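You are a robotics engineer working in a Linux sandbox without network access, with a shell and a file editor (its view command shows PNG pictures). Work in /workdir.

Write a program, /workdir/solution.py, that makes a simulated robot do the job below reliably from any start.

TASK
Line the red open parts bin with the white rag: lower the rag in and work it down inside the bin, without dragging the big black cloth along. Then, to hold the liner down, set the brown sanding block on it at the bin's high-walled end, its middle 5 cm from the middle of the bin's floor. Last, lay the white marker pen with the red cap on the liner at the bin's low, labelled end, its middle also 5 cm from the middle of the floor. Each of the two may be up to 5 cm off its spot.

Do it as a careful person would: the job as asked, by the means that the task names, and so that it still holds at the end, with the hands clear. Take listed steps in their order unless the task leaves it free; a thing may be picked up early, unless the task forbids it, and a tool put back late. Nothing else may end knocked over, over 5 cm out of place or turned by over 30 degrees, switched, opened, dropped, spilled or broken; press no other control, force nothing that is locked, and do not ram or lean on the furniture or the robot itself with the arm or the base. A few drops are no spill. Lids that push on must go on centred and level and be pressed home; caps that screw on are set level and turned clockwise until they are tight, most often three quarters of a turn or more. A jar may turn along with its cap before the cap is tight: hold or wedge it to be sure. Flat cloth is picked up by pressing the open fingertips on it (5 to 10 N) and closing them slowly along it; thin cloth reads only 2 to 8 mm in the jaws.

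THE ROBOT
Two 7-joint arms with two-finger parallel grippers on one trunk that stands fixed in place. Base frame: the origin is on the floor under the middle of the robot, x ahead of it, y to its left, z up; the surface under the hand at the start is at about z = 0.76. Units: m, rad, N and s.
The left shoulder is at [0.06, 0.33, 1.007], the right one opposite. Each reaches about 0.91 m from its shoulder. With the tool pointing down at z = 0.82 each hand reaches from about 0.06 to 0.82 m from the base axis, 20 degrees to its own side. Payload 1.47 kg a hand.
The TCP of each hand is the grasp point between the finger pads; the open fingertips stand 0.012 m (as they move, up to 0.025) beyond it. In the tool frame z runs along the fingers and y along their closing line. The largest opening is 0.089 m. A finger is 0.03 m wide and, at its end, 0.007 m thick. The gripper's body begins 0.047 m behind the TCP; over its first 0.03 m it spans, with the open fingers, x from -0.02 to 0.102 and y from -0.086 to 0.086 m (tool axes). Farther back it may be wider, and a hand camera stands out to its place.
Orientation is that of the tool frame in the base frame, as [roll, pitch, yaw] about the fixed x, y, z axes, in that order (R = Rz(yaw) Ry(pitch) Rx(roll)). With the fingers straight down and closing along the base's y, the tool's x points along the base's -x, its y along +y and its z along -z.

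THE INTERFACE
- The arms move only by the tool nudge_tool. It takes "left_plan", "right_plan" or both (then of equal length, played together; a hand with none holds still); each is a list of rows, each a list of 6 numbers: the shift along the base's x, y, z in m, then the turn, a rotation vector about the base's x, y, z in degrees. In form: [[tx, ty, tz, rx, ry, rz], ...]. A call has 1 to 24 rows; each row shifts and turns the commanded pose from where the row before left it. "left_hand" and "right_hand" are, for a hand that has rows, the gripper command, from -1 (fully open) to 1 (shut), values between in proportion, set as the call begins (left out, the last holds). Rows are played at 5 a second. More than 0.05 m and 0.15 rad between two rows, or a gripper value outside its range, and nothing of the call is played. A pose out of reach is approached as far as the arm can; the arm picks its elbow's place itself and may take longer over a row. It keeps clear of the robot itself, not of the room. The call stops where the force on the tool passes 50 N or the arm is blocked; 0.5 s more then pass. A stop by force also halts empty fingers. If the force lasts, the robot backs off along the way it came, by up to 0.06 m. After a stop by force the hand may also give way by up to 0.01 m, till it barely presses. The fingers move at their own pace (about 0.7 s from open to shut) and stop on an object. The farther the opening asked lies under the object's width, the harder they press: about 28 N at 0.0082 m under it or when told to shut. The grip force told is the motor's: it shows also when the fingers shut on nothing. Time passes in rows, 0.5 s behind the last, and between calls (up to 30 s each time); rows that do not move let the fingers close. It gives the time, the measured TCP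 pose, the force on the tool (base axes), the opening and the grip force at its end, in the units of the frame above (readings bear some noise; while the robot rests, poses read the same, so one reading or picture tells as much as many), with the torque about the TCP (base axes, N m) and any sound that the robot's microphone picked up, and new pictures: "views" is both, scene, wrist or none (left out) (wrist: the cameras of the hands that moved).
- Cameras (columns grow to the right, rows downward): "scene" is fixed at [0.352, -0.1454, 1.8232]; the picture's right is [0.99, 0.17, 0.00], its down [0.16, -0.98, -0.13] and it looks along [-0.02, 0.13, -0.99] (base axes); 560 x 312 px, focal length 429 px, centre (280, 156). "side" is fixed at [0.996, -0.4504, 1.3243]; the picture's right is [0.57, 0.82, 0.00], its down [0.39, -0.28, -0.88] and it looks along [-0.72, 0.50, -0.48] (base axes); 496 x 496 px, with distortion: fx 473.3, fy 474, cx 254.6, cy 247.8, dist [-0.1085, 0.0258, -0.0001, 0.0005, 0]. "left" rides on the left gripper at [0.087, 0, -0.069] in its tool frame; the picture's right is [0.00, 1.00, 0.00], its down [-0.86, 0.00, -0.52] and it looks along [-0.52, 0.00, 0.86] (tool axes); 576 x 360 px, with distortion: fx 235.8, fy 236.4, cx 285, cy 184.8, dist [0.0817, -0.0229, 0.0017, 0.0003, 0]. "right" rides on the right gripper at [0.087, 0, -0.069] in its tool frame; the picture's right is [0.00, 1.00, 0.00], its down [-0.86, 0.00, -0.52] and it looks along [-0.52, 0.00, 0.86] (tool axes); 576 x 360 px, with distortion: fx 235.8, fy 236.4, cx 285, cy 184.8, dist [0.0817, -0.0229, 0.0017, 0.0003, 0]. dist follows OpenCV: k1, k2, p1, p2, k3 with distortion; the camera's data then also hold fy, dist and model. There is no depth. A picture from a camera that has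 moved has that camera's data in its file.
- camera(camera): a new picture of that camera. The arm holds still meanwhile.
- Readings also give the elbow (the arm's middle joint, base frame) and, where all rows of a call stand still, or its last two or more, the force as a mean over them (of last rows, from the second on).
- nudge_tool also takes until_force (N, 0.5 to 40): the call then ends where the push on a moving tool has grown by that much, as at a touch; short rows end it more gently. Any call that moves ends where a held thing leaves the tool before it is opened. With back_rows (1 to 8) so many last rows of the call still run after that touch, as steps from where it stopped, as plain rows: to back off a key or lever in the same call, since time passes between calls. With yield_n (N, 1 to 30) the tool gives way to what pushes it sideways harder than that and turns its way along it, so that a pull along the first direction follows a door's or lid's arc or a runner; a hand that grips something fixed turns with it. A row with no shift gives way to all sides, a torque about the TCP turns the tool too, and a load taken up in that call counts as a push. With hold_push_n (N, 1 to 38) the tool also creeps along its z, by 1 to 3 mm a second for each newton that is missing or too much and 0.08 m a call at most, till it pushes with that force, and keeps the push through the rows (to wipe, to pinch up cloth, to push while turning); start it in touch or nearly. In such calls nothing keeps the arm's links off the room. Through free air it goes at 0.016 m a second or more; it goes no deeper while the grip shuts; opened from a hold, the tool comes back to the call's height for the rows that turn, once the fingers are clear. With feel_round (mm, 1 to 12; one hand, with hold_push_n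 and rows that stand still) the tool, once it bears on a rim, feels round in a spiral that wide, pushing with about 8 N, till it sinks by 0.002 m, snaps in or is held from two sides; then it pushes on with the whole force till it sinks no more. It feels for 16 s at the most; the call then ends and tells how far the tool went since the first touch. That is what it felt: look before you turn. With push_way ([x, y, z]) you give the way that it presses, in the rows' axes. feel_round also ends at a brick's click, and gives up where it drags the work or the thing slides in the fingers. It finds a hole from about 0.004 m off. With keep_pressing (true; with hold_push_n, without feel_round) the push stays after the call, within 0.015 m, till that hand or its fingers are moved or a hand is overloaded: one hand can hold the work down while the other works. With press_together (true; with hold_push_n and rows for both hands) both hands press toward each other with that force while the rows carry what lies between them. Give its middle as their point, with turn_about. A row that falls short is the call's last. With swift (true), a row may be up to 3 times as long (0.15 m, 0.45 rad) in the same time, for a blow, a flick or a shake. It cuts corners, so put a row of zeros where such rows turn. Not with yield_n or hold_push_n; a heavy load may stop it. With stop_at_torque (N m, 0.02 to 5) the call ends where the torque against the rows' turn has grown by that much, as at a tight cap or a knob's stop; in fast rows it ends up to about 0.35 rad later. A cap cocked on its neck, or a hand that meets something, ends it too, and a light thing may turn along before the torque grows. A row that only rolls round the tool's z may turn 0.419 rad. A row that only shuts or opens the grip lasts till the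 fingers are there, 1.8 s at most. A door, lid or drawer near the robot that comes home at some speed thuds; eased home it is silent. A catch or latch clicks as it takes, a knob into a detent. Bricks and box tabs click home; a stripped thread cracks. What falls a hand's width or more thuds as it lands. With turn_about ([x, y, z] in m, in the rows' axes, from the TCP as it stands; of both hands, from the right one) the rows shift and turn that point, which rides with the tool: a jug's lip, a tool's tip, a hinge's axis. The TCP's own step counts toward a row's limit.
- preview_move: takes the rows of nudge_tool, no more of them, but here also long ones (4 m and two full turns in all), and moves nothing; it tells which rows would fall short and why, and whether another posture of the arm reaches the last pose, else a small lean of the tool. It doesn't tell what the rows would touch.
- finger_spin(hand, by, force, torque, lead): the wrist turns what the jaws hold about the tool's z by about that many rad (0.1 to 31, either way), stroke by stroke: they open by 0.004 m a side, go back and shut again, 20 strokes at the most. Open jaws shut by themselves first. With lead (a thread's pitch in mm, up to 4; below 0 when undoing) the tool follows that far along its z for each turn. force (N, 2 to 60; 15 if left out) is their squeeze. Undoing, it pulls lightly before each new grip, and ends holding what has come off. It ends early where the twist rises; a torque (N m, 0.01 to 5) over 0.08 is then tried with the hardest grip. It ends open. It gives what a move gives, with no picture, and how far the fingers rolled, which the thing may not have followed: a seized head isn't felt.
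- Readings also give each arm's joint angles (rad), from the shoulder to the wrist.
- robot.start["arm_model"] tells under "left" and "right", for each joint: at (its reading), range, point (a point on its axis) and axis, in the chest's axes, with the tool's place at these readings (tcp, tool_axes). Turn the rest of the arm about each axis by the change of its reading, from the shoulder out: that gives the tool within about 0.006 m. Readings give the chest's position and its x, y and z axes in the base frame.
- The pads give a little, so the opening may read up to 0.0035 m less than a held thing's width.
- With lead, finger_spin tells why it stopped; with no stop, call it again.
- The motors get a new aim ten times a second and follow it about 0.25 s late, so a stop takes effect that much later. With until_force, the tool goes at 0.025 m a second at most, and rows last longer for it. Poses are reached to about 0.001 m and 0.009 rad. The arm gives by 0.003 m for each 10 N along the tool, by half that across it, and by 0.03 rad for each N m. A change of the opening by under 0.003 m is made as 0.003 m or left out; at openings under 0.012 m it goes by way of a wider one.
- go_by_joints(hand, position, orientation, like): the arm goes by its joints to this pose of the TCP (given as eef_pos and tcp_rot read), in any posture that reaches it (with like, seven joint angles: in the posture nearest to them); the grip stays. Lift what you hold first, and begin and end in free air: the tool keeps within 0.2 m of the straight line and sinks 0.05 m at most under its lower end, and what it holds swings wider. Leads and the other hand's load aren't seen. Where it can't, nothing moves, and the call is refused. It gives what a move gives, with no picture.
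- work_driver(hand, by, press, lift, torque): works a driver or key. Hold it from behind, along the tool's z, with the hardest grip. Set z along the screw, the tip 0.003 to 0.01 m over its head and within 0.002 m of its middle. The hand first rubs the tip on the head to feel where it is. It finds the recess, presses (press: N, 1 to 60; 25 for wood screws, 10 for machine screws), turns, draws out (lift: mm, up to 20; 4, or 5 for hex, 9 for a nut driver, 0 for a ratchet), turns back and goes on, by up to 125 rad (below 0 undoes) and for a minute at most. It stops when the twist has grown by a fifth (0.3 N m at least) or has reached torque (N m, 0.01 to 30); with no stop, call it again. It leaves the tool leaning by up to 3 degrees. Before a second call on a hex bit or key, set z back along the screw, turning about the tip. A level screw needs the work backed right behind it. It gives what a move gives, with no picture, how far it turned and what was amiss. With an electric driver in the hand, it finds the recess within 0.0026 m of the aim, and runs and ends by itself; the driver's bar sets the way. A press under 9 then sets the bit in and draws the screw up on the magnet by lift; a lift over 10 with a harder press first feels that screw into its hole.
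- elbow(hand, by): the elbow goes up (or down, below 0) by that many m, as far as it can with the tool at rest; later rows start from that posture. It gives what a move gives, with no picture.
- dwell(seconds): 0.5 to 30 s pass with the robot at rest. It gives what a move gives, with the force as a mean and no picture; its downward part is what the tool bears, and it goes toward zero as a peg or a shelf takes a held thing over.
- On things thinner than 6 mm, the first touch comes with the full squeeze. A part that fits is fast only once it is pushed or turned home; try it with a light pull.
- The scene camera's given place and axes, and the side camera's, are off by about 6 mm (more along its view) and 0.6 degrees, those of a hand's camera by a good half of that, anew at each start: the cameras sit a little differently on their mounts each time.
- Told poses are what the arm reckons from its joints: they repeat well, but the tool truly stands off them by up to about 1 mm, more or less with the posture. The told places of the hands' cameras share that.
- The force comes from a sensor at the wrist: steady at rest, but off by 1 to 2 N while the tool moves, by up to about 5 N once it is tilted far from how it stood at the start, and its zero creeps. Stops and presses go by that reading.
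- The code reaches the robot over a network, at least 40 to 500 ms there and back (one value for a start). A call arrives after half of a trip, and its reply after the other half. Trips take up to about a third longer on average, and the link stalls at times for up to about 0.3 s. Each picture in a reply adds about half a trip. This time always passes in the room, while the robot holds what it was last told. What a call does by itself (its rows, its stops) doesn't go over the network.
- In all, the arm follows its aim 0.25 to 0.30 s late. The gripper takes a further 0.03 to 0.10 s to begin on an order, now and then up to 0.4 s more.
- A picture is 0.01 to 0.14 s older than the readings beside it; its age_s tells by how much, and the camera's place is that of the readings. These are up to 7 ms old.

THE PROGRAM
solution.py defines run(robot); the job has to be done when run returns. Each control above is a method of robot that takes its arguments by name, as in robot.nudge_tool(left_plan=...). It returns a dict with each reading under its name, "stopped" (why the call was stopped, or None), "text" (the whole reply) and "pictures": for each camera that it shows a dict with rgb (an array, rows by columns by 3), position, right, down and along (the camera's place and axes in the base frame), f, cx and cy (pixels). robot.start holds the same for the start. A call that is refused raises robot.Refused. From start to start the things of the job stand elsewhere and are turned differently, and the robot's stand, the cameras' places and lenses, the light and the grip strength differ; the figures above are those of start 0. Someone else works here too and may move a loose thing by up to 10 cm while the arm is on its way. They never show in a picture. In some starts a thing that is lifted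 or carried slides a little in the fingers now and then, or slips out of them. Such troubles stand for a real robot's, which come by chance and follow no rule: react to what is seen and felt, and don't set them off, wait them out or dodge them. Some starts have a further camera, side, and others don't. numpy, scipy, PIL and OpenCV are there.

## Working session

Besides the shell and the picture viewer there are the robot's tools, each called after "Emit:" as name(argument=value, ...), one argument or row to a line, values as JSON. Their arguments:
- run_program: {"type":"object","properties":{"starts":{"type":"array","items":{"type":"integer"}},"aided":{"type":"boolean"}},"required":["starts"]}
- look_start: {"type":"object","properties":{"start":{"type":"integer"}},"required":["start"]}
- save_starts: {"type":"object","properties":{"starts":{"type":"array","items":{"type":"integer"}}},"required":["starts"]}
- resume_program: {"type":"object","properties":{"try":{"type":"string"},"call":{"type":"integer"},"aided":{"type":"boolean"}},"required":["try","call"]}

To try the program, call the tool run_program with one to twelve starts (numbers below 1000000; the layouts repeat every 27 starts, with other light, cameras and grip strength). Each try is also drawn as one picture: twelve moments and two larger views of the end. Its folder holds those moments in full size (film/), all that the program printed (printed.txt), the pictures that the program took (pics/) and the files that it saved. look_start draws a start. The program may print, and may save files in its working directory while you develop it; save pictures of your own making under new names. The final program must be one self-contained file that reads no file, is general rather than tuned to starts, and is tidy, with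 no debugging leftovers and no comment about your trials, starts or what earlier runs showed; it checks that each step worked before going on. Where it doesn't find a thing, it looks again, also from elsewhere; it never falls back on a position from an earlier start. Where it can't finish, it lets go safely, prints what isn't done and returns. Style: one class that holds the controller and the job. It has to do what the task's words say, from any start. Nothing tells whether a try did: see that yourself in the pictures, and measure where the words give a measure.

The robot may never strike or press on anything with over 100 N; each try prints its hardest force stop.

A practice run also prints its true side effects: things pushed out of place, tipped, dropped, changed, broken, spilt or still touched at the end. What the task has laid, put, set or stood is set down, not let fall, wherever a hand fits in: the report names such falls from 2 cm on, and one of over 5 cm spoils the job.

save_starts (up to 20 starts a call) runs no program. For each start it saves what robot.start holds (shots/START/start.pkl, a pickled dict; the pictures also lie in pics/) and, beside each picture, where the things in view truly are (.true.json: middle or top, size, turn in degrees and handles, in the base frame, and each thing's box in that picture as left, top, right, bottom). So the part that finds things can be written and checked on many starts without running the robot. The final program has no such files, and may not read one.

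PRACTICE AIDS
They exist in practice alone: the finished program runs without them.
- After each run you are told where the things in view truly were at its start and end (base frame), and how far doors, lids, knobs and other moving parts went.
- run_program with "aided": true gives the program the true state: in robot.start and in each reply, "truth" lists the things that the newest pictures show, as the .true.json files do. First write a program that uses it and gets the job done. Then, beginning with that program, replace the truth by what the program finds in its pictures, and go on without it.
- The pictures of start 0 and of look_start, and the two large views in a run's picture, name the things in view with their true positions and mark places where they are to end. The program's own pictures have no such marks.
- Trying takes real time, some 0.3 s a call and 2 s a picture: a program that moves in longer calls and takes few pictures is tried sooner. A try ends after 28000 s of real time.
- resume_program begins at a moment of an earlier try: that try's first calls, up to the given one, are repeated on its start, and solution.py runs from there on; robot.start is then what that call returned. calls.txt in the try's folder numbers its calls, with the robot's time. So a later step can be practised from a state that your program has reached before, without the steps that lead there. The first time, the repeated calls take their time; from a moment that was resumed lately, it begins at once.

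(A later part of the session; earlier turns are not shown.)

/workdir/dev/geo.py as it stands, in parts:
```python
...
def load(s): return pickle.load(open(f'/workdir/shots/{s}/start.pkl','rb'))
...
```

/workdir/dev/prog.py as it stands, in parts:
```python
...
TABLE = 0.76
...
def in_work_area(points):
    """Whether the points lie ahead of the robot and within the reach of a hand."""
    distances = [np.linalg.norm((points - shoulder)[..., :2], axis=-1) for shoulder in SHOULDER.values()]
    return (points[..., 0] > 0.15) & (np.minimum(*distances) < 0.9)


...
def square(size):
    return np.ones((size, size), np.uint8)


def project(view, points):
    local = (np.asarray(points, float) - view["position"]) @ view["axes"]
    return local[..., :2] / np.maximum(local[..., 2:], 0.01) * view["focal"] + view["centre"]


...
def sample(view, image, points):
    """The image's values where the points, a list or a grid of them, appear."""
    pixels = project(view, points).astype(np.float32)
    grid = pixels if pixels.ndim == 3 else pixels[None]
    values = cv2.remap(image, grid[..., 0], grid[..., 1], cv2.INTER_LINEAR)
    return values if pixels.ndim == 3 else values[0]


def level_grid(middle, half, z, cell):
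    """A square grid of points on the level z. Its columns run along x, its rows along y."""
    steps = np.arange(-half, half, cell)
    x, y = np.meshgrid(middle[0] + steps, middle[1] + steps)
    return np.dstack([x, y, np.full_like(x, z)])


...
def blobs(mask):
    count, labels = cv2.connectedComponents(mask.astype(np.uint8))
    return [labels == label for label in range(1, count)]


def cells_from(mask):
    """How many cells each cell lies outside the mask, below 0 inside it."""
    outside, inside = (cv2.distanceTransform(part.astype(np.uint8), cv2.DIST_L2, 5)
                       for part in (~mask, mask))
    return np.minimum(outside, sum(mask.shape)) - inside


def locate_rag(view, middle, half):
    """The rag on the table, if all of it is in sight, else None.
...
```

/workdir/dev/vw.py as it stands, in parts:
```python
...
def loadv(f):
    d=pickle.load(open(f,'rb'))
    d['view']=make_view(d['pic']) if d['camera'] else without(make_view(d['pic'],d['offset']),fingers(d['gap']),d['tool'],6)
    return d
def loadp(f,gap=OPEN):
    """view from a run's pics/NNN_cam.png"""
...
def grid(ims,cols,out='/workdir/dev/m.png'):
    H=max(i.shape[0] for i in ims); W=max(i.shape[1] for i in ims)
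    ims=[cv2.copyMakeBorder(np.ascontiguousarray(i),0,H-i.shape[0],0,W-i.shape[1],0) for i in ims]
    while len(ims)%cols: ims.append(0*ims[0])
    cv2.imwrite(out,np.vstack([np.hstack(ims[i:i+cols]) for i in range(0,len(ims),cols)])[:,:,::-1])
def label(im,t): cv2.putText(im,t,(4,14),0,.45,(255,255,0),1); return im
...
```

Emit:
run_program(
  starts=[1,8,11,2,104,101,103,105,25,26,16,18],
  aided=true,
)

```text
start 1: the program ran to its end; ended at 204 s after 108 calls; force stops 0; side effects: none; picture: runs/025_start1/film.png
truly, at the start (base frame, m): white rag middle [0.728, -0.085, 0.771], its own corners [[0.571, -0.084, 0.762], [0.65, -0.143, 0.761], [0.902, -0.166, 0.761], [0.785, 0.019, 0.761]], 90% lying open; red parts bin middle [0.409, -0.095, 0.822], turned -159.0 degrees; sanding block middle [0.447, -0.414, 0.775], turned 24.0 degrees; reject bin top [0.409, -0.095, 0.764], turned -159.0 degrees; marker pen middle [0.3, 0.176, 0.769], turned 150.0 degrees; sanded steel tube middle [0.679, 0.287, 0.778], turned -13.0 degrees; sanded steel tube middle [0.684, 0.279, 0.767], turned -13.0 degrees; sanded steel tube middle [0.69, 0.298, 0.778], turned -13.0 degrees; sanded steel tube middle [0.69, 0.291, 0.767], turned -13.0 degrees; sanded steel tube middle [0.688, 0.312, 0.778], turned -13.0 degrees
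truly, at the end (base frame, m): white rag middle [0.728, -0.085, 0.771], its own corners [[0.571, -0.084, 0.762], [0.65, -0.143, 0.761], [0.902, -0.166, 0.761], [0.785, 0.019, 0.761]], 90% lying open; red parts bin middle [0.409, -0.095, 0.822], turned -159.0 degrees; sanding block middle [0.447, -0.414, 0.775], turned 24.0 degrees; reject bin top [0.409, -0.095, 0.764], turned -159.0 degrees; marker pen middle [0.3, 0.176, 0.769], turned 150.0 degrees; sander lever middle [0.63, -0.471, 0.867], turned to -11.0 degrees (shut -11.0, open 1.0); air sander middle [0.63, -0.484, 0.818], turned -90.0 degrees
truly, parts that move: sander lever turns from -11 (shut) to 1 (open) degrees: -11 at the start, -11 to -11 on the way, -11 at the end; sander pad turns from 0 (shut) to 360 (open) degrees: -0 at the start, -0 to -0 on the way, -0 at the end
Stopped, as the rag won't come into the bin. Not done: lining the bin, setting the block on the liner, laying the pen on the liner.

start 8: the program ran to its end; ended at 287 s after 136 calls; force stops 0; side effects: none; picture: runs/025_start8/film.png
truly, at the start (base frame, m): white rag middle [0.678, -0.035, 0.771], its own corners [[0.521, -0.034, 0.762], [0.6, -0.093, 0.761], [0.852, -0.116, 0.761], [0.735, 0.069, 0.761]], 90% lying open; red parts bin middle [0.277, -0.014, 0.822], turned 3.0 degrees; sanding block middle [0.327, -0.377, 0.775], turned 40.0 degrees; reject bin top [0.277, -0.014, 0.764], turned 3.0 degrees; marker pen middle [0.254, 0.206, 0.769], turned 175.0 degrees; sander lever middle [0.58, -0.421, 0.867], turned to -11.0 degrees (shut -11.0, open 1.0)
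truly, at the end (base frame, m): white rag middle [0.277, 0.025, 0.782], its own corners [[0.272, 0.057, 0.808], [0.316, 0.099, 0.81], [0.35, -0.122, 0.81], [0.211, -0.016, 0.773]], 56% lying open; red parts bin middle [0.277, -0.014, 0.823], turned 3.0 degrees; sanding block middle [0.272, 0.026, 0.784], turned 142.0 degrees; reject bin top [0.277, -0.014, 0.764], turned 3.0 degrees; marker pen middle [0.287, -0.064, 0.774], turned -45.0 degrees; sander lever middle [0.58, -0.421, 0.867], turned to -11.0 degrees (shut -11.0, open 1.0); air sander middle [0.58, -0.434, 0.818], turned -90.0 degrees; sanded steel tube middle [0.62, 0.45, 0.798], turned -14.0 degrees
truly, parts that move: sander lever turns from -11 (shut) to 1 (open) degrees: -11 at the start, -11 to -11 on the way, -11 at the end; sander pad turns from 0 (shut) to 360 (open) degrees: -0 at the start, -0 to -0 on the way, -0 at the end; blow gun trigger turns from 0 (shut) to 15 (open) degrees: -0 at the start, -0 to -0 on the way, -0 at the end
The sanding block is set down on its spot.
The marker pen is set down on its spot.

start 11: the program ran to its end; ended at 282 s after 137 calls; force stops 0; side effects: none; picture: runs/025_start11/film.png
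truly, at the start (base frame, m): white rag middle [0.728, -0.035, 0.771], its own corners [[0.571, -0.034, 0.762], [0.65, -0.093, 0.761], [0.902, -0.116, 0.761], [0.785, 0.069, 0.761]], 90% lying open; red parts bin middle [0.397, 0.092, 0.822], turned 2.0 degrees; sanding block middle [0.549, -0.236, 0.775], turned 20.0 degrees; reject bin top [0.397, 0.092, 0.764], turned 2.0 degrees; marker pen middle [0.463, 0.301, 0.769], turned -85.0 degrees
truly, at the end (base frame, m): white rag middle [0.728, -0.035, 0.771], its own corners [[0.571, -0.034, 0.762], [0.65, -0.093, 0.761], [0.902, -0.116, 0.761], [0.785, 0.069, 0.761]], 90% lying open; red parts bin middle [0.397, 0.092, 0.822], turned 2.0 degrees; sanding block middle [0.549, -0.236, 0.775], turned 20.0 degrees; reject bin top [0.397, 0.092, 0.764], turned 2.0 degrees; marker pen middle [0.463, 0.301, 0.769], turned -85.0 degrees; sander lever middle [0.63, -0.421, 0.867], turned to -11.0 degrees (shut -11.0, open 1.0)
truly, parts that move: sander lever turns from -11 (shut) to 1 (open) degrees: -11 at the start, -11 to -11 on the way, -11 at the end; sander pad turns from 0 (shut) to 360 (open) degrees: -0 at the start, -0 to -0 on the way, -0 at the end
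Stopped, as the rag won't come into the bin. Not done: lining the bin, setting the block on the liner, laying the pen on the liner.

start 2: the program ran to its end; ended at 261 s after 137 calls; force stops 0; side effects: none; picture: runs/025_start2/film.png
truly, at the start (base frame, m): white rag middle [0.728, -0.035, 0.771], its own corners [[0.571, -0.034, 0.762], [0.65, -0.093, 0.761], [0.902, -0.116, 0.761], [0.785, 0.069, 0.761]], 90% lying open; red parts bin middle [0.414, 0.066, 0.822], turned -18.0 degrees; sanding block middle [0.456, -0.193, 0.775], turned 7.0 degrees; reject bin top [0.414, 0.066, 0.764], turned -18.0 degrees; marker pen middle [0.446, 0.3, 0.769], turned -93.0 degrees
truly, at the end (base frame, m): white rag middle [0.422, 0.1, 0.783], its own corners [[0.408, 0.13, 0.823], [0.491, 0.157, 0.792], [0.446, -0.061, 0.819], [0.365, 0.061, 0.812]], 62% lying open; red parts bin middle [0.414, 0.066, 0.823], turned -18.0 degrees; sanding block middle [0.429, 0.103, 0.785], turned 26.0 degrees; reject bin top [0.414, 0.066, 0.764], turned -18.0 degrees; marker pen middle [0.392, 0.023, 0.775], turned -143.0 degrees; sander lever middle [0.63, -0.421, 0.867], turned to -11.0 degrees (shut -11.0, open 1.0)
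truly, parts that move: sander lever turns from -11 (shut) to 1 (open) degrees: -11 at the start, -11 to -11 on the way, -11 at the end; sander pad turns from 0 (shut) to 360 (open) degrees: -0 at the start, -0 to -0 on the way, -0 at the end
The sanding block is set down on its spot.
The marker pen is set down on its spot.

start 104: the program ran to its end; ended at 274 s after 131 calls; force stops 0; side effects: none; picture: runs/025_start104/film.png
truly, at the start (base frame, m): white rag middle [0.778, -0.035, 0.771], its own corners [[0.621, -0.034, 0.762], [0.7, -0.093, 0.761], [0.952, -0.116, 0.761], [0.835, 0.069, 0.761]], 90% lying open; red parts bin middle [0.41, -0.006, 0.822], turned -101.0 degrees; sanding block middle [0.503, -0.198, 0.775], turned 12.0 degrees; reject bin top [0.41, -0.006, 0.764], turned -101.0 degrees; marker pen middle [0.359, 0.191, 0.769], turned 100.0 degrees
truly, at the end (base frame, m): white rag middle [0.444, -0.014, 0.781], its own corners [[0.495, -0.016, 0.783], [0.498, -0.065, 0.806], [0.288, -0.045, 0.814], [0.406, 0.041, 0.82]], 57% lying open; red parts bin middle [0.41, -0.006, 0.823], turned -101.0 degrees; sanding block middle [0.452, -0.011, 0.782], turned 40.0 degrees; reject bin top [0.41, -0.006, 0.764], turned -101.0 degrees; marker pen middle [0.356, -0.005, 0.774], turned 30.0 degrees; sander lever middle [0.68, -0.421, 0.867], turned to -11.0 degrees (shut -11.0, open 1.0)
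truly, parts that move: sander lever turns from -11 (shut) to 1 (open) degrees: -11 at the start, -11 to -11 on the way, -11 at the end; sander pad turns from 0 (shut) to 360 (open) degrees: -0 at the start, -0 to -0 on the way, -0 at the end
The sanding block is set down on its spot.
The marker pen is set down on its spot.

start 101: the program ran to its end; ended at 248 s after 140 calls; force stops 0; side effects: none; picture: runs/025_start101/film.png
truly, at the start (base frame, m): white rag middle [0.728, 0.015, 0.771], its own corners [[0.571, 0.016, 0.762], [0.65, -0.043, 0.761], [0.902, -0.066, 0.761], [0.785, 0.119, 0.761]], 90% lying open; red parts bin middle [0.384, 0.134, 0.822], turned -161.0 degrees; sanding block middle [0.547, -0.207, 0.775], turned 146.0 degrees; reject bin top [0.384, 0.134, 0.764], turned -161.0 degrees; marker pen middle [0.427, 0.371, 0.769], turned -148.0 degrees
truly, at the end (base frame, m): white rag middle [0.394, 0.103, 0.779], its own corners [[0.427, 0.048, 0.842], [0.359, 0.033, 0.8], [0.296, 0.201, 0.792], [0.453, 0.146, 0.772]], 61% lying open; red parts bin middle [0.384, 0.134, 0.823], turned -161.0 degrees; sanding block middle [0.399, 0.102, 0.783], turned 154.0 degrees; reject bin top [0.384, 0.134, 0.764], turned -161.0 degrees; marker pen middle [0.377, 0.189, 0.777], turned 149.0 degrees; sander lever middle [0.63, -0.371, 0.867], turned to -11.0 degrees (shut -11.0, open 1.0)
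truly, parts that move: sander lever turns from -11 (shut) to 1 (open) degrees: -11 at the start, -11 to -11 on the way, -11 at the end; sander pad turns from 0 (shut) to 360 (open) degrees: -0 at the start, -0 to -0 on the way, -0 at the end; blow gun trigger turns from 0 (shut) to 15 (open) degrees: -0 at the start, -0 to -0 on the way, -0 at the end
The sanding block is set down on its spot.
The marker pen is set down on its spot.

start 103: the program ran to its end; ended at 330 s after 167 calls; force stops 0; side effects: none; picture: runs/025_start103/film.png
truly, at the start (base frame, m): white rag middle [0.728, -0.085, 0.771], its own corners [[0.571, -0.084, 0.762], [0.65, -0.143, 0.761], [0.902, -0.166, 0.761], [0.785, 0.019, 0.761]], 90% lying open; red parts bin middle [0.34, -0.042, 0.822], turned -17.0 degrees; sanding block middle [0.393, -0.384, 0.775], turned 67.0 degrees; reject bin top [0.34, -0.042, 0.764], turned -17.0 degrees; marker pen middle [0.288, 0.169, 0.769], turned -9.0 degrees
truly, at the end (base frame, m): white rag middle [0.349, -0.007, 0.783], its own corners [[0.332, 0.042, 0.852], [0.412, 0.049, 0.809], [0.372, -0.169, 0.808], [0.276, -0.024, 0.775]], 57% lying open; red parts bin middle [0.34, -0.042, 0.823], turned -17.0 degrees; sanding block middle [0.348, -0.006, 0.787], turned 121.0 degrees; reject bin top [0.34, -0.042, 0.764], turned -17.0 degrees; marker pen middle [0.334, -0.094, 0.775], turned -67.0 degrees; sander lever middle [0.63, -0.471, 0.867], turned to -11.0 degrees (shut -11.0, open 1.0); air sander middle [0.63, -0.484, 0.818], turned -90.0 degrees
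truly, parts that move: sander lever turns from -11 (shut) to 1 (open) degrees: -11 at the start, -11 to -11 on the way, -11 at the end; sander pad turns from 0 (shut) to 360 (open) degrees: -0 at the start, -0 to -0 on the way, -0 at the end
The sanding block is set down on its spot.
The marker pen is set down on its spot.

start 105: the program ran to its end; ended at 409 s after 203 calls; force stops 0; side effects: none; picture: runs/025_start105/film.png
truly, at the start (base frame, m): white rag middle [0.678, -0.035, 0.771], its own corners [[0.521, -0.034, 0.762], [0.6, -0.093, 0.761], [0.852, -0.116, 0.761], [0.735, 0.069, 0.761]], 90% lying open; red parts bin middle [0.341, 0.095, 0.822], turned 48.0 degrees; sanding block middle [0.515, -0.211, 0.775], turned 179.0 degrees; reject bin top [0.341, 0.095, 0.764], turned 48.0 degrees; marker pen middle [0.233, 0.316, 0.769], turned 81.0 degrees; sanded steel tube middle [0.629, 0.337, 0.778], turned -13.0 degrees; sanded steel tube middle [0.64, 0.348, 0.778], turned -13.0 degrees; sanded steel tube middle [0.62, 0.45, 0.798], turned -14.0 degrees; sanded steel tube middle [0.638, 0.362, 0.778], turned -13.0 degrees; sanded steel tube middle [0.645, 0.38, 0.788], turned -13.0 degrees; sanded steel tube middle [0.634, 0.329, 0.767], turned -13.0 degrees; sanded steel tube middle [0.64, 0.375, 0.777], turned -13.0 degrees
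truly, at the end (base frame, m): white rag middle [0.302, 0.122, 0.79], its own corners [[0.285, 0.132, 0.868], [0.297, 0.205, 0.805], [0.457, 0.067, 0.806], [0.304, 0.067, 0.82]], 59% lying open; red parts bin middle [0.341, 0.095, 0.823], turned 48.0 degrees; sanding block middle [0.316, 0.128, 0.783], turned -90.0 degrees; reject bin top [0.341, 0.095, 0.764], turned 48.0 degrees; marker pen middle [0.371, 0.054, 0.774], turned -80.0 degrees; sander lever middle [0.58, -0.421, 0.867], turned to -11.0 degrees (shut -11.0, open 1.0); air sander middle [0.58, -0.434, 0.818], turned -90.0 degrees; sanded steel tube middle [0.62, 0.45, 0.798], turned -14.0 degrees
truly, parts that move: sander lever turns from -11 (shut) to 1 (open) degrees: -11 at the start, -11 to -11 on the way, -11 at the end; sander pad turns from 0 (shut) to 360 (open) degrees: -0 at the start, -0 to -0 on the way, -0 at the end; blow gun trigger turns from 0 (shut) to 15 (open) degrees: -0 at the start, -0 to -0 on the way, -0 at the end
The sanding block is set down on its spot.
The marker pen is set down on its spot.

start 25: the program ran to its end; ended at 285 s after 158 calls; force stops 0; side effects: none; picture: runs/025_start25/film.png
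truly, at the start (base frame, m): white rag middle [0.778, -0.085, 0.771], its own corners [[0.621, -0.084, 0.762], [0.7, -0.143, 0.761], [0.952, -0.166, 0.761], [0.835, 0.019, 0.761]], 90% lying open; red parts bin middle [0.47, -0.056, 0.822], turned 6.0 degrees; sanding block middle [0.664, -0.251, 0.775], turned 89.0 degrees; reject bin top [0.47, -0.056, 0.764], turned 6.0 degrees; marker pen middle [0.314, 0.224, 0.769], turned 65.0 degrees
truly, at the end (base frame, m): white rag middle [0.778, -0.085, 0.771], its own corners [[0.621, -0.084, 0.762], [0.7, -0.143, 0.761], [0.952, -0.166, 0.761], [0.835, 0.019, 0.761]], 90% lying open; red parts bin middle [0.47, -0.056, 0.822], turned 6.0 degrees; sanding block middle [0.664, -0.251, 0.775], turned 89.0 degrees; reject bin top [0.47, -0.056, 0.764], turned 6.0 degrees; marker pen middle [0.314, 0.224, 0.769], turned 65.0 degrees; sander lever middle [0.68, -0.471, 0.867], turned to -11.0 degrees (shut -11.0, open 1.0)
truly, parts that move: sander lever turns from -11 (shut) to 1 (open) degrees: -11 at the start, -11 to -11 on the way, -11 at the end; sander pad turns from 0 (shut) to 360 (open) degrees: -0 at the start, -0 to -0 on the way, -0 at the end
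Stopped, as the rag won't come into the bin. Not done: lining the bin, setting the block on the liner, laying the pen on the liner.

start 26: the program ran to its end; ended at 332 s after 180 calls; force stops 0; side effects: none; picture: runs/025_start26/film.png
truly, at the start (base frame, m): white rag middle [0.728, 0.015, 0.771], its own corners [[0.571, 0.016, 0.762], [0.65, -0.043, 0.761], [0.902, -0.066, 0.761], [0.785, 0.119, 0.761]], 90% lying open; red parts bin middle [0.304, 0.107, 0.822], turned 0.0 degrees; sanding block middle [0.37, -0.123, 0.775], turned -29.0 degrees; reject bin top [0.304, 0.107, 0.764], turned 0.0 degrees; marker pen middle [0.378, 0.348, 0.769], turned -135.0 degrees
truly, at the end (base frame, m): white rag middle [0.307, 0.134, 0.778], its own corners [[0.283, 0.184, 0.784], [0.347, 0.216, 0.787], [0.373, 0.004, 0.849], [0.239, 0.072, 0.785]], 61% lying open; red parts bin middle [0.304, 0.107, 0.823], turned 0.0 degrees; sanding block middle [0.311, 0.148, 0.783], turned 44.0 degrees; reject bin top [0.304, 0.107, 0.764], turned 0.0 degrees; marker pen middle [0.313, 0.06, 0.775], turned -132.0 degrees; sander lever middle [0.63, -0.371, 0.867], turned to -11.0 degrees (shut -11.0, open 1.0)
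truly, parts that move: sander lever turns from -11 (shut) to 1 (open) degrees: -11 at the start, -11 to -11 on the way, -11 at the end; sander pad turns from 0 (shut) to 360 (open) degrees: -0 at the start, -0 to -0 on the way, -0 at the end
The sanding block is set down on its spot.
The marker pen is set down on its spot.

start 16: the program ran to its end; ended at 233 s after 127 calls; force stops 0; side effects: none; picture: runs/025_start16/film.png
truly, at the start (base frame, m): white rag middle [0.678, -0.085, 0.771], its own corners [[0.521, -0.084, 0.762], [0.6, -0.143, 0.761], [0.852, -0.166, 0.761], [0.735, 0.019, 0.761]], 90% lying open; red parts bin middle [0.291, -0.059, 0.822], turned 62.0 degrees; sanding block middle [0.498, -0.244, 0.775], turned 112.0 degrees; reject bin top [0.291, -0.059, 0.764], turned 62.0 degrees; marker pen middle [0.238, 0.191, 0.769], turned 80.0 degrees
truly, at the end (base frame, m): white rag middle [0.254, -0.053, 0.787], its own corners [[0.218, -0.06, 0.837], [0.208, 0.02, 0.793], [0.411, -0.044, 0.824], [0.294, -0.113, 0.818]], 60% lying open; red parts bin middle [0.291, -0.059, 0.823], turned 62.0 degrees; sanding block middle [0.256, -0.036, 0.782], turned 104.0 degrees; reject bin top [0.291, -0.059, 0.764], turned 62.0 degrees; marker pen middle [0.336, -0.089, 0.775], turned -67.0 degrees; sander lever middle [0.58, -0.471, 0.867], turned to -11.0 degrees (shut -11.0, open 1.0); air sander middle [0.58, -0.484, 0.818], turned -90.0 degrees; sander pad middle [0.58, -0.46, 0.768], turned to -0.0 degrees (shut 0.0, open 360.0); used P240 sanding disc middle [0.58, -0.46, 0.76], turned -90.0 degrees
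truly, parts that move: sander lever turns from -11 (shut) to 1 (open) degrees: -11 at the start, -11 to -11 on the way, -11 at the end; sander pad turns from 0 (shut) to 360 (open) degrees: -0 at the start, -0 to -0 on the way, -0 at the end
The sanding block is set down on its spot.
The marker pen is set down on its spot.

start 18: the program ran to its end; ended at 287 s after 117 calls; force stops 0; side effects: none; picture: runs/025_start18/film.png
truly, at the start (base frame, m): white rag middle [0.728, -0.035, 0.771], its own corners [[0.571, -0.034, 0.762], [0.65, -0.093, 0.761], [0.902, -0.116, 0.761], [0.785, 0.069, 0.761]], 90% lying open; red parts bin middle [0.327, -0.006, 0.822], turned 79.0 degrees; sanding block middle [0.346, -0.328, 0.775], turned 48.0 degrees; reject bin top [0.327, -0.006, 0.764], turned 79.0 degrees; marker pen middle [0.257, 0.219, 0.769], turned 100.0 degrees; sander lever middle [0.63, -0.421, 0.867], turned to -11.0 degrees (shut -11.0, open 1.0)
truly, at the end (base frame, m): white rag middle [0.289, -0.01, 0.788], its own corners [[0.239, -0.006, 0.851], [0.225, 0.052, 0.79], [0.444, 0.042, 0.816], [0.342, -0.057, 0.822]], 61% lying open; red parts bin middle [0.327, -0.006, 0.823], turned 79.0 degrees; sanding block middle [0.288, 0.008, 0.783], turned 122.0 degrees; reject bin top [0.327, -0.006, 0.764], turned 79.0 degrees; marker pen middle [0.378, -0.021, 0.774], turned 127.0 degrees; sander lever middle [0.63, -0.421, 0.867], turned to -11.0 degrees (shut -11.0, open 1.0)
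truly, parts that move: sander lever turns from -11 (shut) to 1 (open) degrees: -11 at the start, -11 to -11 on the way, -11 at the end; sander pad turns from 0 (shut) to 360 (open) degrees: -0 at the start, -0 to -0 on the way, -0 at the end
The sanding block is set down on its spot.
The marker pen is set down on its spot.
```

```bash
cd /workdir; for s in 1 11 25; do echo == $s; grep -n -m1 "see rag (" runs/025_start$s/log.txt | cut -d: -f1 | while read n; do sed -n "$n,$((n+26))p" runs/025_start$s/log.txt | cut -c1-210; done; done
```

```text
== 1
  #13 see rag (array([0.713, 0.447, 0.764]), array([0.771, 0.399, 0.764]), 0.01, [0.571, -0.084, 0.762])
#14 t=29.8/71 r n=16 right=-1.00 [0.32, -0.521, 1.119] F [0.7, 0.2, -0.2] gap 0.0889 J7 0.0 
#15 t=35.1/84 l n=21 left_=-1.00 [0.458, -0.052, 1.025] F [0.0, 0.1, 0.0] gap 0.0889 J7 -1.8 
  #16 see red bin [ 0.413 -0.097  0.76 ] err [ 3.7 -1.5  0.5] 1.2 tilt 0 [1.   1.   0.06] sc 35440
#17 t=42.0/103 l n=24 left_=-1.00 [0.362, -0.13, 1.026] F [0.3, 0.0, 0.4] gap 0.0889 J7 1.9 
#18 t=43.3/106 l n=2 left_=-1.00 [0.358, -0.133, 1.025] F [0.4, -0.2, -0.2] gap 0.0889 J7 2.0 
  #19 see red bin [ 0.406 -0.093  0.76 ] err [-3.2  2.4  0.5] 1.2 tilt 0 [1.   1.   0.09] sc 34755
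  #20 see red bin [ 0.409 -0.095  0.76 ] err [ 0.5 -0.1  0.5] 1.2 tilt 0 [0.99 0.99 0.09] sc 34684
  calib left [-0.0013 -0.0037 -0.0005]
#21 t=49.9/124 l n=16 left_=-1.00 [0.649, 0.387, 1.074] F [0.6, 0.3, 0.0] gap 0.0889 J7 -0.0 
  #22 see rag (array([0.495, 0.381, 0.764]), array([0.583, 0.435, 0.764]), 0.011, [0.571, -0.084, 0.762])
  best 6 0.0080 [122.  -0.   0.] tw 113
#23 t=55.7/137 l n=21 left_=-0.01 [0.533, 0.405, 0.95] F [0.2, 0.1, 0.0] gap 0.0452 J7 2.0 
#24 t=61.9/171 l n=24 until=4.00 [0.533, 0.405, 0.826] F [-0.1, 0.3, 0.1] gap 0.0452 J7 1.9 STOP row 18 (left hand): force by as much as was a
#25 t=64.6/176 l n=8 [0.532, 0.405, 0.951] F [0.1, 0.3, -0.1] gap 0.0452 J7 2.0 
#26 t=69.7/186 l n=21 left_=-1.00 [0.464, 0.411, 1.072] F [0.2, -0.2, 0.0] gap 0.0889 J7 0.3 
  #27 see rag None
#28 t=72.1/194 l n=4 left_=-1.00 [0.449, 0.408, 1.151] F [0.2, 0.4, -0.1] gap 0.0889 J7 0.3 
  #29 see rag None
#30 t=76.3/204 l n=13 left_=-1.00 [0.608, 0.316, 1.074] F [0.2, 0.3, -0.3] gap 0.0889 J7 2.0 
  #31 see rag (array([0.499, 0.378, 0.764]), array([0.587, 0.427, 0.764]), 0.01, [0.571, -0.084, 0.762])
  best 6 0.0080 [119.  -0.   0.] tw 110
#32 t=79.4/211 l n=7 left_=-0.01 [0.538, 0.4, 0.95] F [-0.3, -0.1, 0.2] gap 0.0452 J7 1.9 
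#33 t=85.6/243 l n=24 until=4.00 [0.538, 0.4, 0.826] F [-0.3, 0.1, 1.1] gap 0.0452 J7 1.9 STOP row 19 (left hand): force by as much as was a
#34 t=88.3/261 l n=8 [0.538, 0.4, 0.95] F [0.2, 0.1, 0.1] gap 0.0452 J7 1.9 
#35 t=93.4/272 l n=21 left_=-1.00 [0.468, 0.404, 1.074] F [0.1, 0.2, 0.1] gap 0.0889 J7 0.2 
  #36 see rag None
== 11
  #14 see rag (array([0.896, 0.414, 0.764]), array([0.566, 0.455, 0.764]), 0.047, [0.571, -0.034, 0.762])
#15 t=31.5/80 r n=21 right=-1.00 [0.321, -0.521, 1.12] F [-0.3, 0.1, 0.0] gap 0.0889 J7 -0.1 
#16 t=35.7/88 l n=17 left_=-1.00 [0.434, 0.143, 1.027] F [-0.2, 0.4, -0.3] gap 0.0889 J7 -1.8 
  #17 see red bin [0.393 0.089 0.76 ] err [-3.6 -3.   0.5] -0.2 tilt 0 [0.95 1.   0.14] sc 34045
#18 t=42.1/103 l n=24 left_=-1.00 [0.362, 0.042, 1.024] F [-0.7, -0.1, 0.0] gap 0.0889 J7 1.8 
#19 t=43.1/105 l n=2 left_=-1.00 [0.359, 0.038, 1.023] F [-0.6, 0.0, 0.0] gap 0.0889 J7 2.0 
  #20 see red bin [0.399 0.091 0.76 ] err [ 2.3 -0.7  0.5] -0.2 tilt 0 [0.95 1.   0.19] sc 35381
  #21 see red bin [0.396 0.091 0.76 ] err [-0.7 -0.5  0.5] 0.1 tilt 0 [0.95 1.   0.18] sc 35387
  calib left [0.0025 0.0017 0.0009]
#22 t=48.4/121 l n=13 left_=-1.00 [0.448, 0.426, 1.073] F [-0.5, -0.3, -0.3] gap 0.0889 J7 0.5 
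  #23 see rag (array([0.494, 0.512, 0.764]), array([0.526, 0.638, 0.764]), 0.012, [0.571, -0.034, 0.762])
  best 6 0.0080 [-14.  -0.   0.] tw -41
#24 t=51.1/129 l n=9 left_=-0.01 [0.506, 0.556, 0.95] F [-0.3, 0.2, 0.0] gap 0.0446 J7 -0.4 
#25 t=58.7/147 l n=24 until=4.00 [0.505, 0.556, 0.784] F [-0.7, -0.3, 1.0] gap 0.0446 J7 -0.2 STOP row 24 (left hand): force by as much as was a
#26 t=59.8/151 l n=2 hold_=5.00 left_=-0.01 [0.506, 0.556, 0.783] F [-2.5, 0.2, 4.6] gap 0.0446 J7 -0.2 
#27 t=61.2/155 l n=2 hold_=5.00 left_=1.00 [0.506, 0.556, 0.784] F [-0.3, 0.5, 4.6] gap 0.0 J7 -0.2 
#28 t=62.9/160 l n=5 [0.505, 0.555, 0.798] F [-0.3, -0.2, 0.0] gap 0.0 J7 -0.2 
#29 t=64.3/162 l n=2 left_=-0.01 [0.505, 0.555, 0.798] F [-0.3, -0.1, 0.0] gap 0.0446 J7 -0.2 
#30 t=66.9/169 l n=9 [0.505, 0.556, 0.95] F [-0.2, -0.3, -0.2] gap 0.0446 J7 -0.4 
#31 t=69.7/176 l n=11 left_=-1.00 [0.424, 0.57, 1.073] F [-0.5, -0.1, -0.1] gap 0.0889 J7 0.5 
  #32 see rag (array([0.502, 0.761, 0.764]), array([0.53 , 0.642, 0.764]), 0.01, [0.571, -0.034, 0.762])
  best 6 0.0080 [-167.   -0.    0.] tw 153
#33 t=75.5/188 l n=24 left_=-0.01 [0.509, 0.713, 0.955] F [-0.2, -0.1, -0.5] gap 0.0446 J7 2.3 
#34 t=76.6/191 l n=2 left_=-0.01 [0.512, 0.718, 0.95] F [-0.3, -0.2, -0.4] gap 0.0446 J7 2.4 
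#35 t=84.2/206 l n=24 until=4.00 [0.512, 0.718, 0.785] F [-0.2, -0.2, 0.5] gap 0.0446 J7 2.3 STOP row 24 (left hand): force by as much as was a
#36 t=85.2/208 l n=2 hold_=5.00 left_=-0.01 [0.512, 0.718, 0.785] F [-1.7, -1.9, 5.3] gap 0.0446 J7 2.3 
#37 t=86.9/213 l n=2 hold_=5.00 left_=1.00 [0.512, 0.719, 0.785] F [0.0, 0.1, 5.3] gap 0.0 J7 2.3 
== 25
  #14 see rag (array([0.611, 0.426, 0.764]), array([0.768, 0.37 , 0.764]), 0.017, [0.621, -0.084, 0.762])
#15 t=26.1/67 r n=16 right=-1.00 [0.32, -0.522, 1.12] F [0.3, 0.2, 0.5] gap 0.0888 J7 0.3 
#16 t=31.1/76 l n=21 left_=-1.00 [0.516, -0.012, 1.024] F [0.0, -0.1, 0.2] gap 0.0888 J7 -1.9 
  #17 see red bin [ 0.47 -0.06  0.76] err [-0.4 -3.7  0.5] -0.6 tilt 0 [0.96 1.   0.07] sc 34342
#18 t=37.3/93 l n=24 left_=-1.00 [0.43, -0.103, 1.025] F [0.1, 0.0, -0.4] gap 0.0888 J7 1.7 
#19 t=38.3/95 l n=2 left_=-1.00 [0.426, -0.107, 1.025] F [0.2, -0.1, -0.2] gap 0.0888 J7 1.8 
  #20 see red bin [ 0.471 -0.058  0.76 ] err [ 0.8 -1.6  0.5] -0.6 tilt 0 [0.96 0.99 0.07] sc 35025
  #21 see red bin [ 0.47  -0.059  0.76 ] err [ 0.5 -2.7  0.5] -0.6 tilt 0 [0.96 1.   0.07] sc 35042
  calib left [ 0.0011 -0.0003  0.0004]
#22 t=44.1/112 l n=16 left_=-1.00 [0.646, 0.363, 1.073] F [0.0, -0.2, -0.4] gap 0.0888 J7 0.0 
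  #23 see rag None
#24 t=45.5/116 l n=3 left_=-1.00 [0.631, 0.362, 1.152] F [0.2, -0.1, -0.5] gap 0.0888 J7 0.1 
  #25 see rag None
  preview: left hand would fall short: row 3, 4 (row 3: the arm is stretched; short by 0.049 m and 0.384 rad; no clear posture reaches the last pose from here; it does with the tool turned by [0.035, -0.454, -0
#26 t=48.3/125 l n=9 left_=-1.00 [0.702, 0.267, 1.072] F [0.2, 0.1, -0.2] gap 0.0888 J7 1.1 
  #27 see rag None
  preview: left hand would fall short: row 4, 5 (row 4: the arm is stretched; short by 0.044 m and 0.489 rad; no clear posture reaches the last pose from here; it does with the tool turned by [0.017, -0.454, 0.
#28 t=52.5/136 l n=16 left_=-1.00 [0.69, 0.464, 1.073] F [0.0, 0.0, -0.6] gap 0.0888 J7 -1.5 
  #29 see rag None
#30 t=56.5/147 l n=16 left_=-1.00 [0.42, 0.064, 1.167] F [-0.1, 0.1, 0.1] gap 0.0888 J7 -1.4 
  #31 see rag None
  preview: left hand would fall short: row 2, 3 (row 2: the arm is stretched; short by 0.094 m and 0.052 rad; no clear posture reaches the last pose from here; it does with the tool turned by [-0.07, -0.489, 0.
  preview: left hand would fall short: row 2, 3 (row 2: the arm is stretched; short by 0.012 m and 0.017 rad; no clear posture reaches the last pose from here; it does with the tool turned by [-0.105, -0.227, 0
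#32 t=60.0/157 l n=11 left_=-1.00 [0.641, 0.031, 1.166] F [0.0, 0.1, -0.1] gap 0.0888 J7 -0.0 
  #33 see rag None
#34 t=64.0/167 l n=16 left_=-1.00 [0.319, 0.521, 1.119] F [0.1, -0.2, -0.5] gap 0.0888 J7 -0.3 
#35 t=67.0/174 r n=11 right=-1.00 [0.647, -0.342, 1.165] F [0.0, -0.2, 0.4] gap 0.0888 J7 -0.2 
```

```bash
cd /workdir
python3 - <<'E'
import sys; sys.path.insert(0,'/workdir/dev')
from vw import *
ims=[]
for f in ['1/view013','1/view022','1/view031','11/view014','11/view023','11/view032','25/view014','25/view031','25/view033']:
    d=loadv(f'runs/025_start{f}.pkl'); v=d['view']
    im=v['rgb'].clip(0,255).astype(np.uint8)
    g=locate_rag(v,np.array([.6,.2,TABLE]),.6)
    if g:
        for p in project(v,g['points'][::7]): cv2.circle(im,tuple(p.astype(int)),0,(255,0,0))
    ims.append(label(cv2.resize(im,(576,360)),f))
grid(ims,3)
E
```

```text
(no output)
```

View /workdir/dev/m.png

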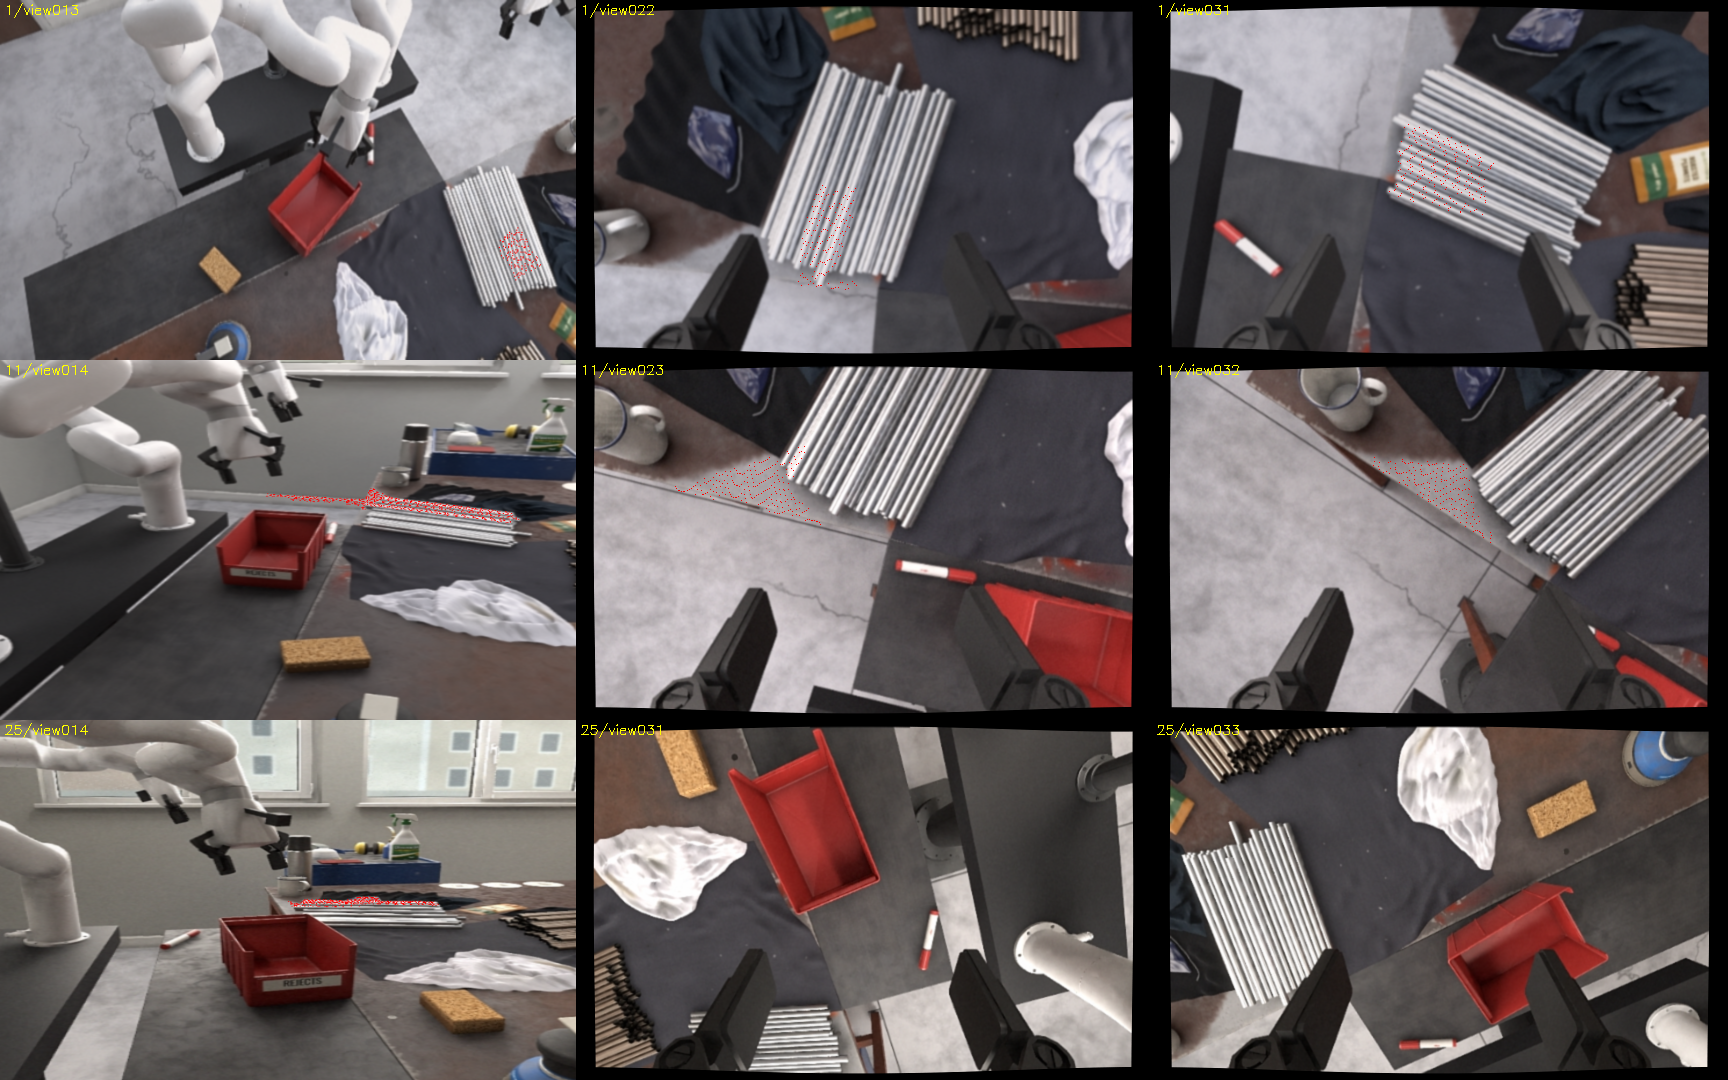

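```bash
cd /workdir; cat > dev/t_rag.py <<'E'
import sys; sys.path.insert(0,'/workdir/dev')
from vw import *
import json
def cands(view,middle,half):
    cell = 0.003
    ground = level_grid(middle, half, TABLE + 0.004, cell)
    r, g, b = cv2.split(sample(view, view["rgb"], ground))
    seen = sample(view, view["seen"], ground) > 0.99
    light = np.minimum(g, b) * seen
    pale = ((light > max(0.62 * np.percentile(light, 99.5), 110))&(r < 1.25 * b)).astype(np.uint8)
    cut_off = cv2.dilate(np.pad(~seen[1:-1, 1:-1], 1, constant_values=1).astype(np.uint8), square(5))
    rough=np.abs(light-cv2.blur(light,(5,5)))
    out=[]
    for core in blobs(cv2.morphologyEx(pale, cv2.MORPH_OPEN, square(9))):
        whole = cv2.dilate(core.astype(np.uint8), square(25)) * pale
        whole = max(blobs(cv2.morphologyEx(whole, cv2.MORPH_OPEN, square(3))), key=np.sum)
        A=whole.sum()*cell**2; c=ground[whole].mean(0)
        if not(0.007<A<0.07 and in_work_area(c)): continue
        o=cells_from(whole)*cell; ring=(o>.008)&(o<.025)&seen; inn=o<-.009
        m=np.median(light[whole])
        out.append(dict(c=c,A=A,cut=bool(cut_off[whole].any()),m=m,rel=m/np.percentile(light,99.5),ring=np.percentile(light[ring],80)/m,ring5=np.median(light[ring])/m,rough=rough[inn].mean()/m,core=core.sum()/whole.sum(),deep=-o.min(),dist=np.linalg.norm(c-view['position'])))
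    return out
if __name__=='__main__':
    rows=[]
    for f in sorted(glob.glob('/workdir/shots/*/pics/*.png')):
        s=int(f.split('/')[3]); v,_=loadp(f); c=None
        for g in glob.glob(f'/workdir/shots/{s}/pics/*.true.json'):
            d=json.load(open(g)); d=d if isinstance(d,list) else d.get('things',d)
            for t in d:
                if t['name']=='white rag': c=t['centre']
        for k in cands(v,(.5,0),.6): rows.append({**k,'f':f[9:],'true':np.linalg.norm((k['c']-c)[:2])<.12})
    for f in sorted(glob.glob('/workdir/runs/025*/view*.pkl')+glob.glob('/workdir/runs/016*/view*.pkl')+glob.glob('/workdir/runs/017_start1[1-5]/view*.pkl')):
        d=loadv(f); c=d['truth']['white rag']['centre']
        if c[0]<.62 or c[2]>.8: continue
        for k in cands(d['view'],(.5,0),.6): rows.append({**k,'f':f[9:]+str(d['camera']),'true':np.linalg.norm((k['c']-c)[:2])<.12})
    pickle.dump(rows,open('/workdir/dev/ragrows.pk','wb'))
E
time python3 dev/t_rag.py; python3 - <<'E'
import pickle,numpy as np
R=pickle.load(open('/workdir/dev/ragrows.pk','rb'))
for tr in (True,False):
  for cut in (False,True):
    Q=[r for r in R if r['true']==tr and r['cut']==cut]
    print('true',tr,'cut',cut,len(Q))
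    for k in ('A','m','rel','ring','ring5','rough','core','deep'): print('   ',k,np.round(np.percentile([r[k] for r in Q],[0,2,10,50,90,98,100]),3))
E
```

```text
true True cut False 136
    A [0.007 0.008 0.013 0.038 0.042 0.044 0.046]
    m [151.628 157.81  174.295 192.234 222.175 237.697 243.163]
    rel [0.705 0.717 0.736 0.803 0.911 0.936 0.956]
    ring [0.326 0.334 0.365 0.427 0.978 1.071 1.103]
    ring5 [0.256 0.269 0.296 0.342 0.747 0.78  0.873]
    rough [0.016 0.017 0.022 0.029 0.033 0.043 0.057]
    core [0.344 0.367 0.452 0.919 0.99  0.995 0.997]
    deep [0.024 0.026 0.029 0.046 0.061 0.063 0.064]
true True cut True 244
    A [0.008 0.01  0.014 0.031 0.041 0.043 0.048]
    m [154.666 173.91  185.664 205.224 237.583 251.673 254.681]
    rel [0.738 0.758 0.794 0.908 0.971 0.997 1.036]
    ring [0.27  0.291 0.321 0.378 0.461 0.98  1.033]
    ring5 [0.254 0.265 0.286 0.316 0.397 0.779 0.904]
    rough [0.006 0.014 0.018 0.029 0.036 0.043 0.05 ]
    core [0.403 0.444 0.845 0.963 0.99  0.995 0.997]
    deep [0.029 0.031 0.036 0.052 0.062 0.09  0.099]
true False cut False 51
    A [0.007 0.007 0.008 0.013 0.032 0.065 0.069]
    m [137.054 140.325 150.924 184.209 210.818 219.755 234.731]
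    rel [0.636 0.637 0.687 0.807 0.917 0.923 0.935]
    ring [0.41  0.419 0.627 0.978 1.085 1.114 1.132]
    ring5 [0.238 0.264 0.357 0.753 0.929 0.969 0.998]
    rough [0.003 0.004 0.006 0.028 0.111 0.116 0.137]
    core [0.116 0.137 0.258 0.635 0.926 0.985 0.988]
    deep [0.017 0.017 0.018 0.026 0.046 0.07  0.075]
true False cut True 408
    A [0.007 0.007 0.008 0.014 0.039 0.059 0.069]
    m [122.104 141.373 157.541 187.478 222.613 245.254 254.496]
    rel [0.637 0.659 0.693 0.811 0.955 0.998 1.068]
    ring [0.204 0.379 0.443 0.842 1.058 1.12  1.165]
    ring5 [0.166 0.184 0.326 0.542 0.849 0.94  1.021]
    rough [0.003 0.005 0.006 0.011 0.088 0.117 0.145]
    core [0.281 0.48  0.644 0.934 0.992 0.998 1.   ]
    deep [0.015 0.018 0.021 0.036 0.074 0.108 0.15 ]
real	0m25.321s
user	0m24.958s
sys	0m5.639s
```

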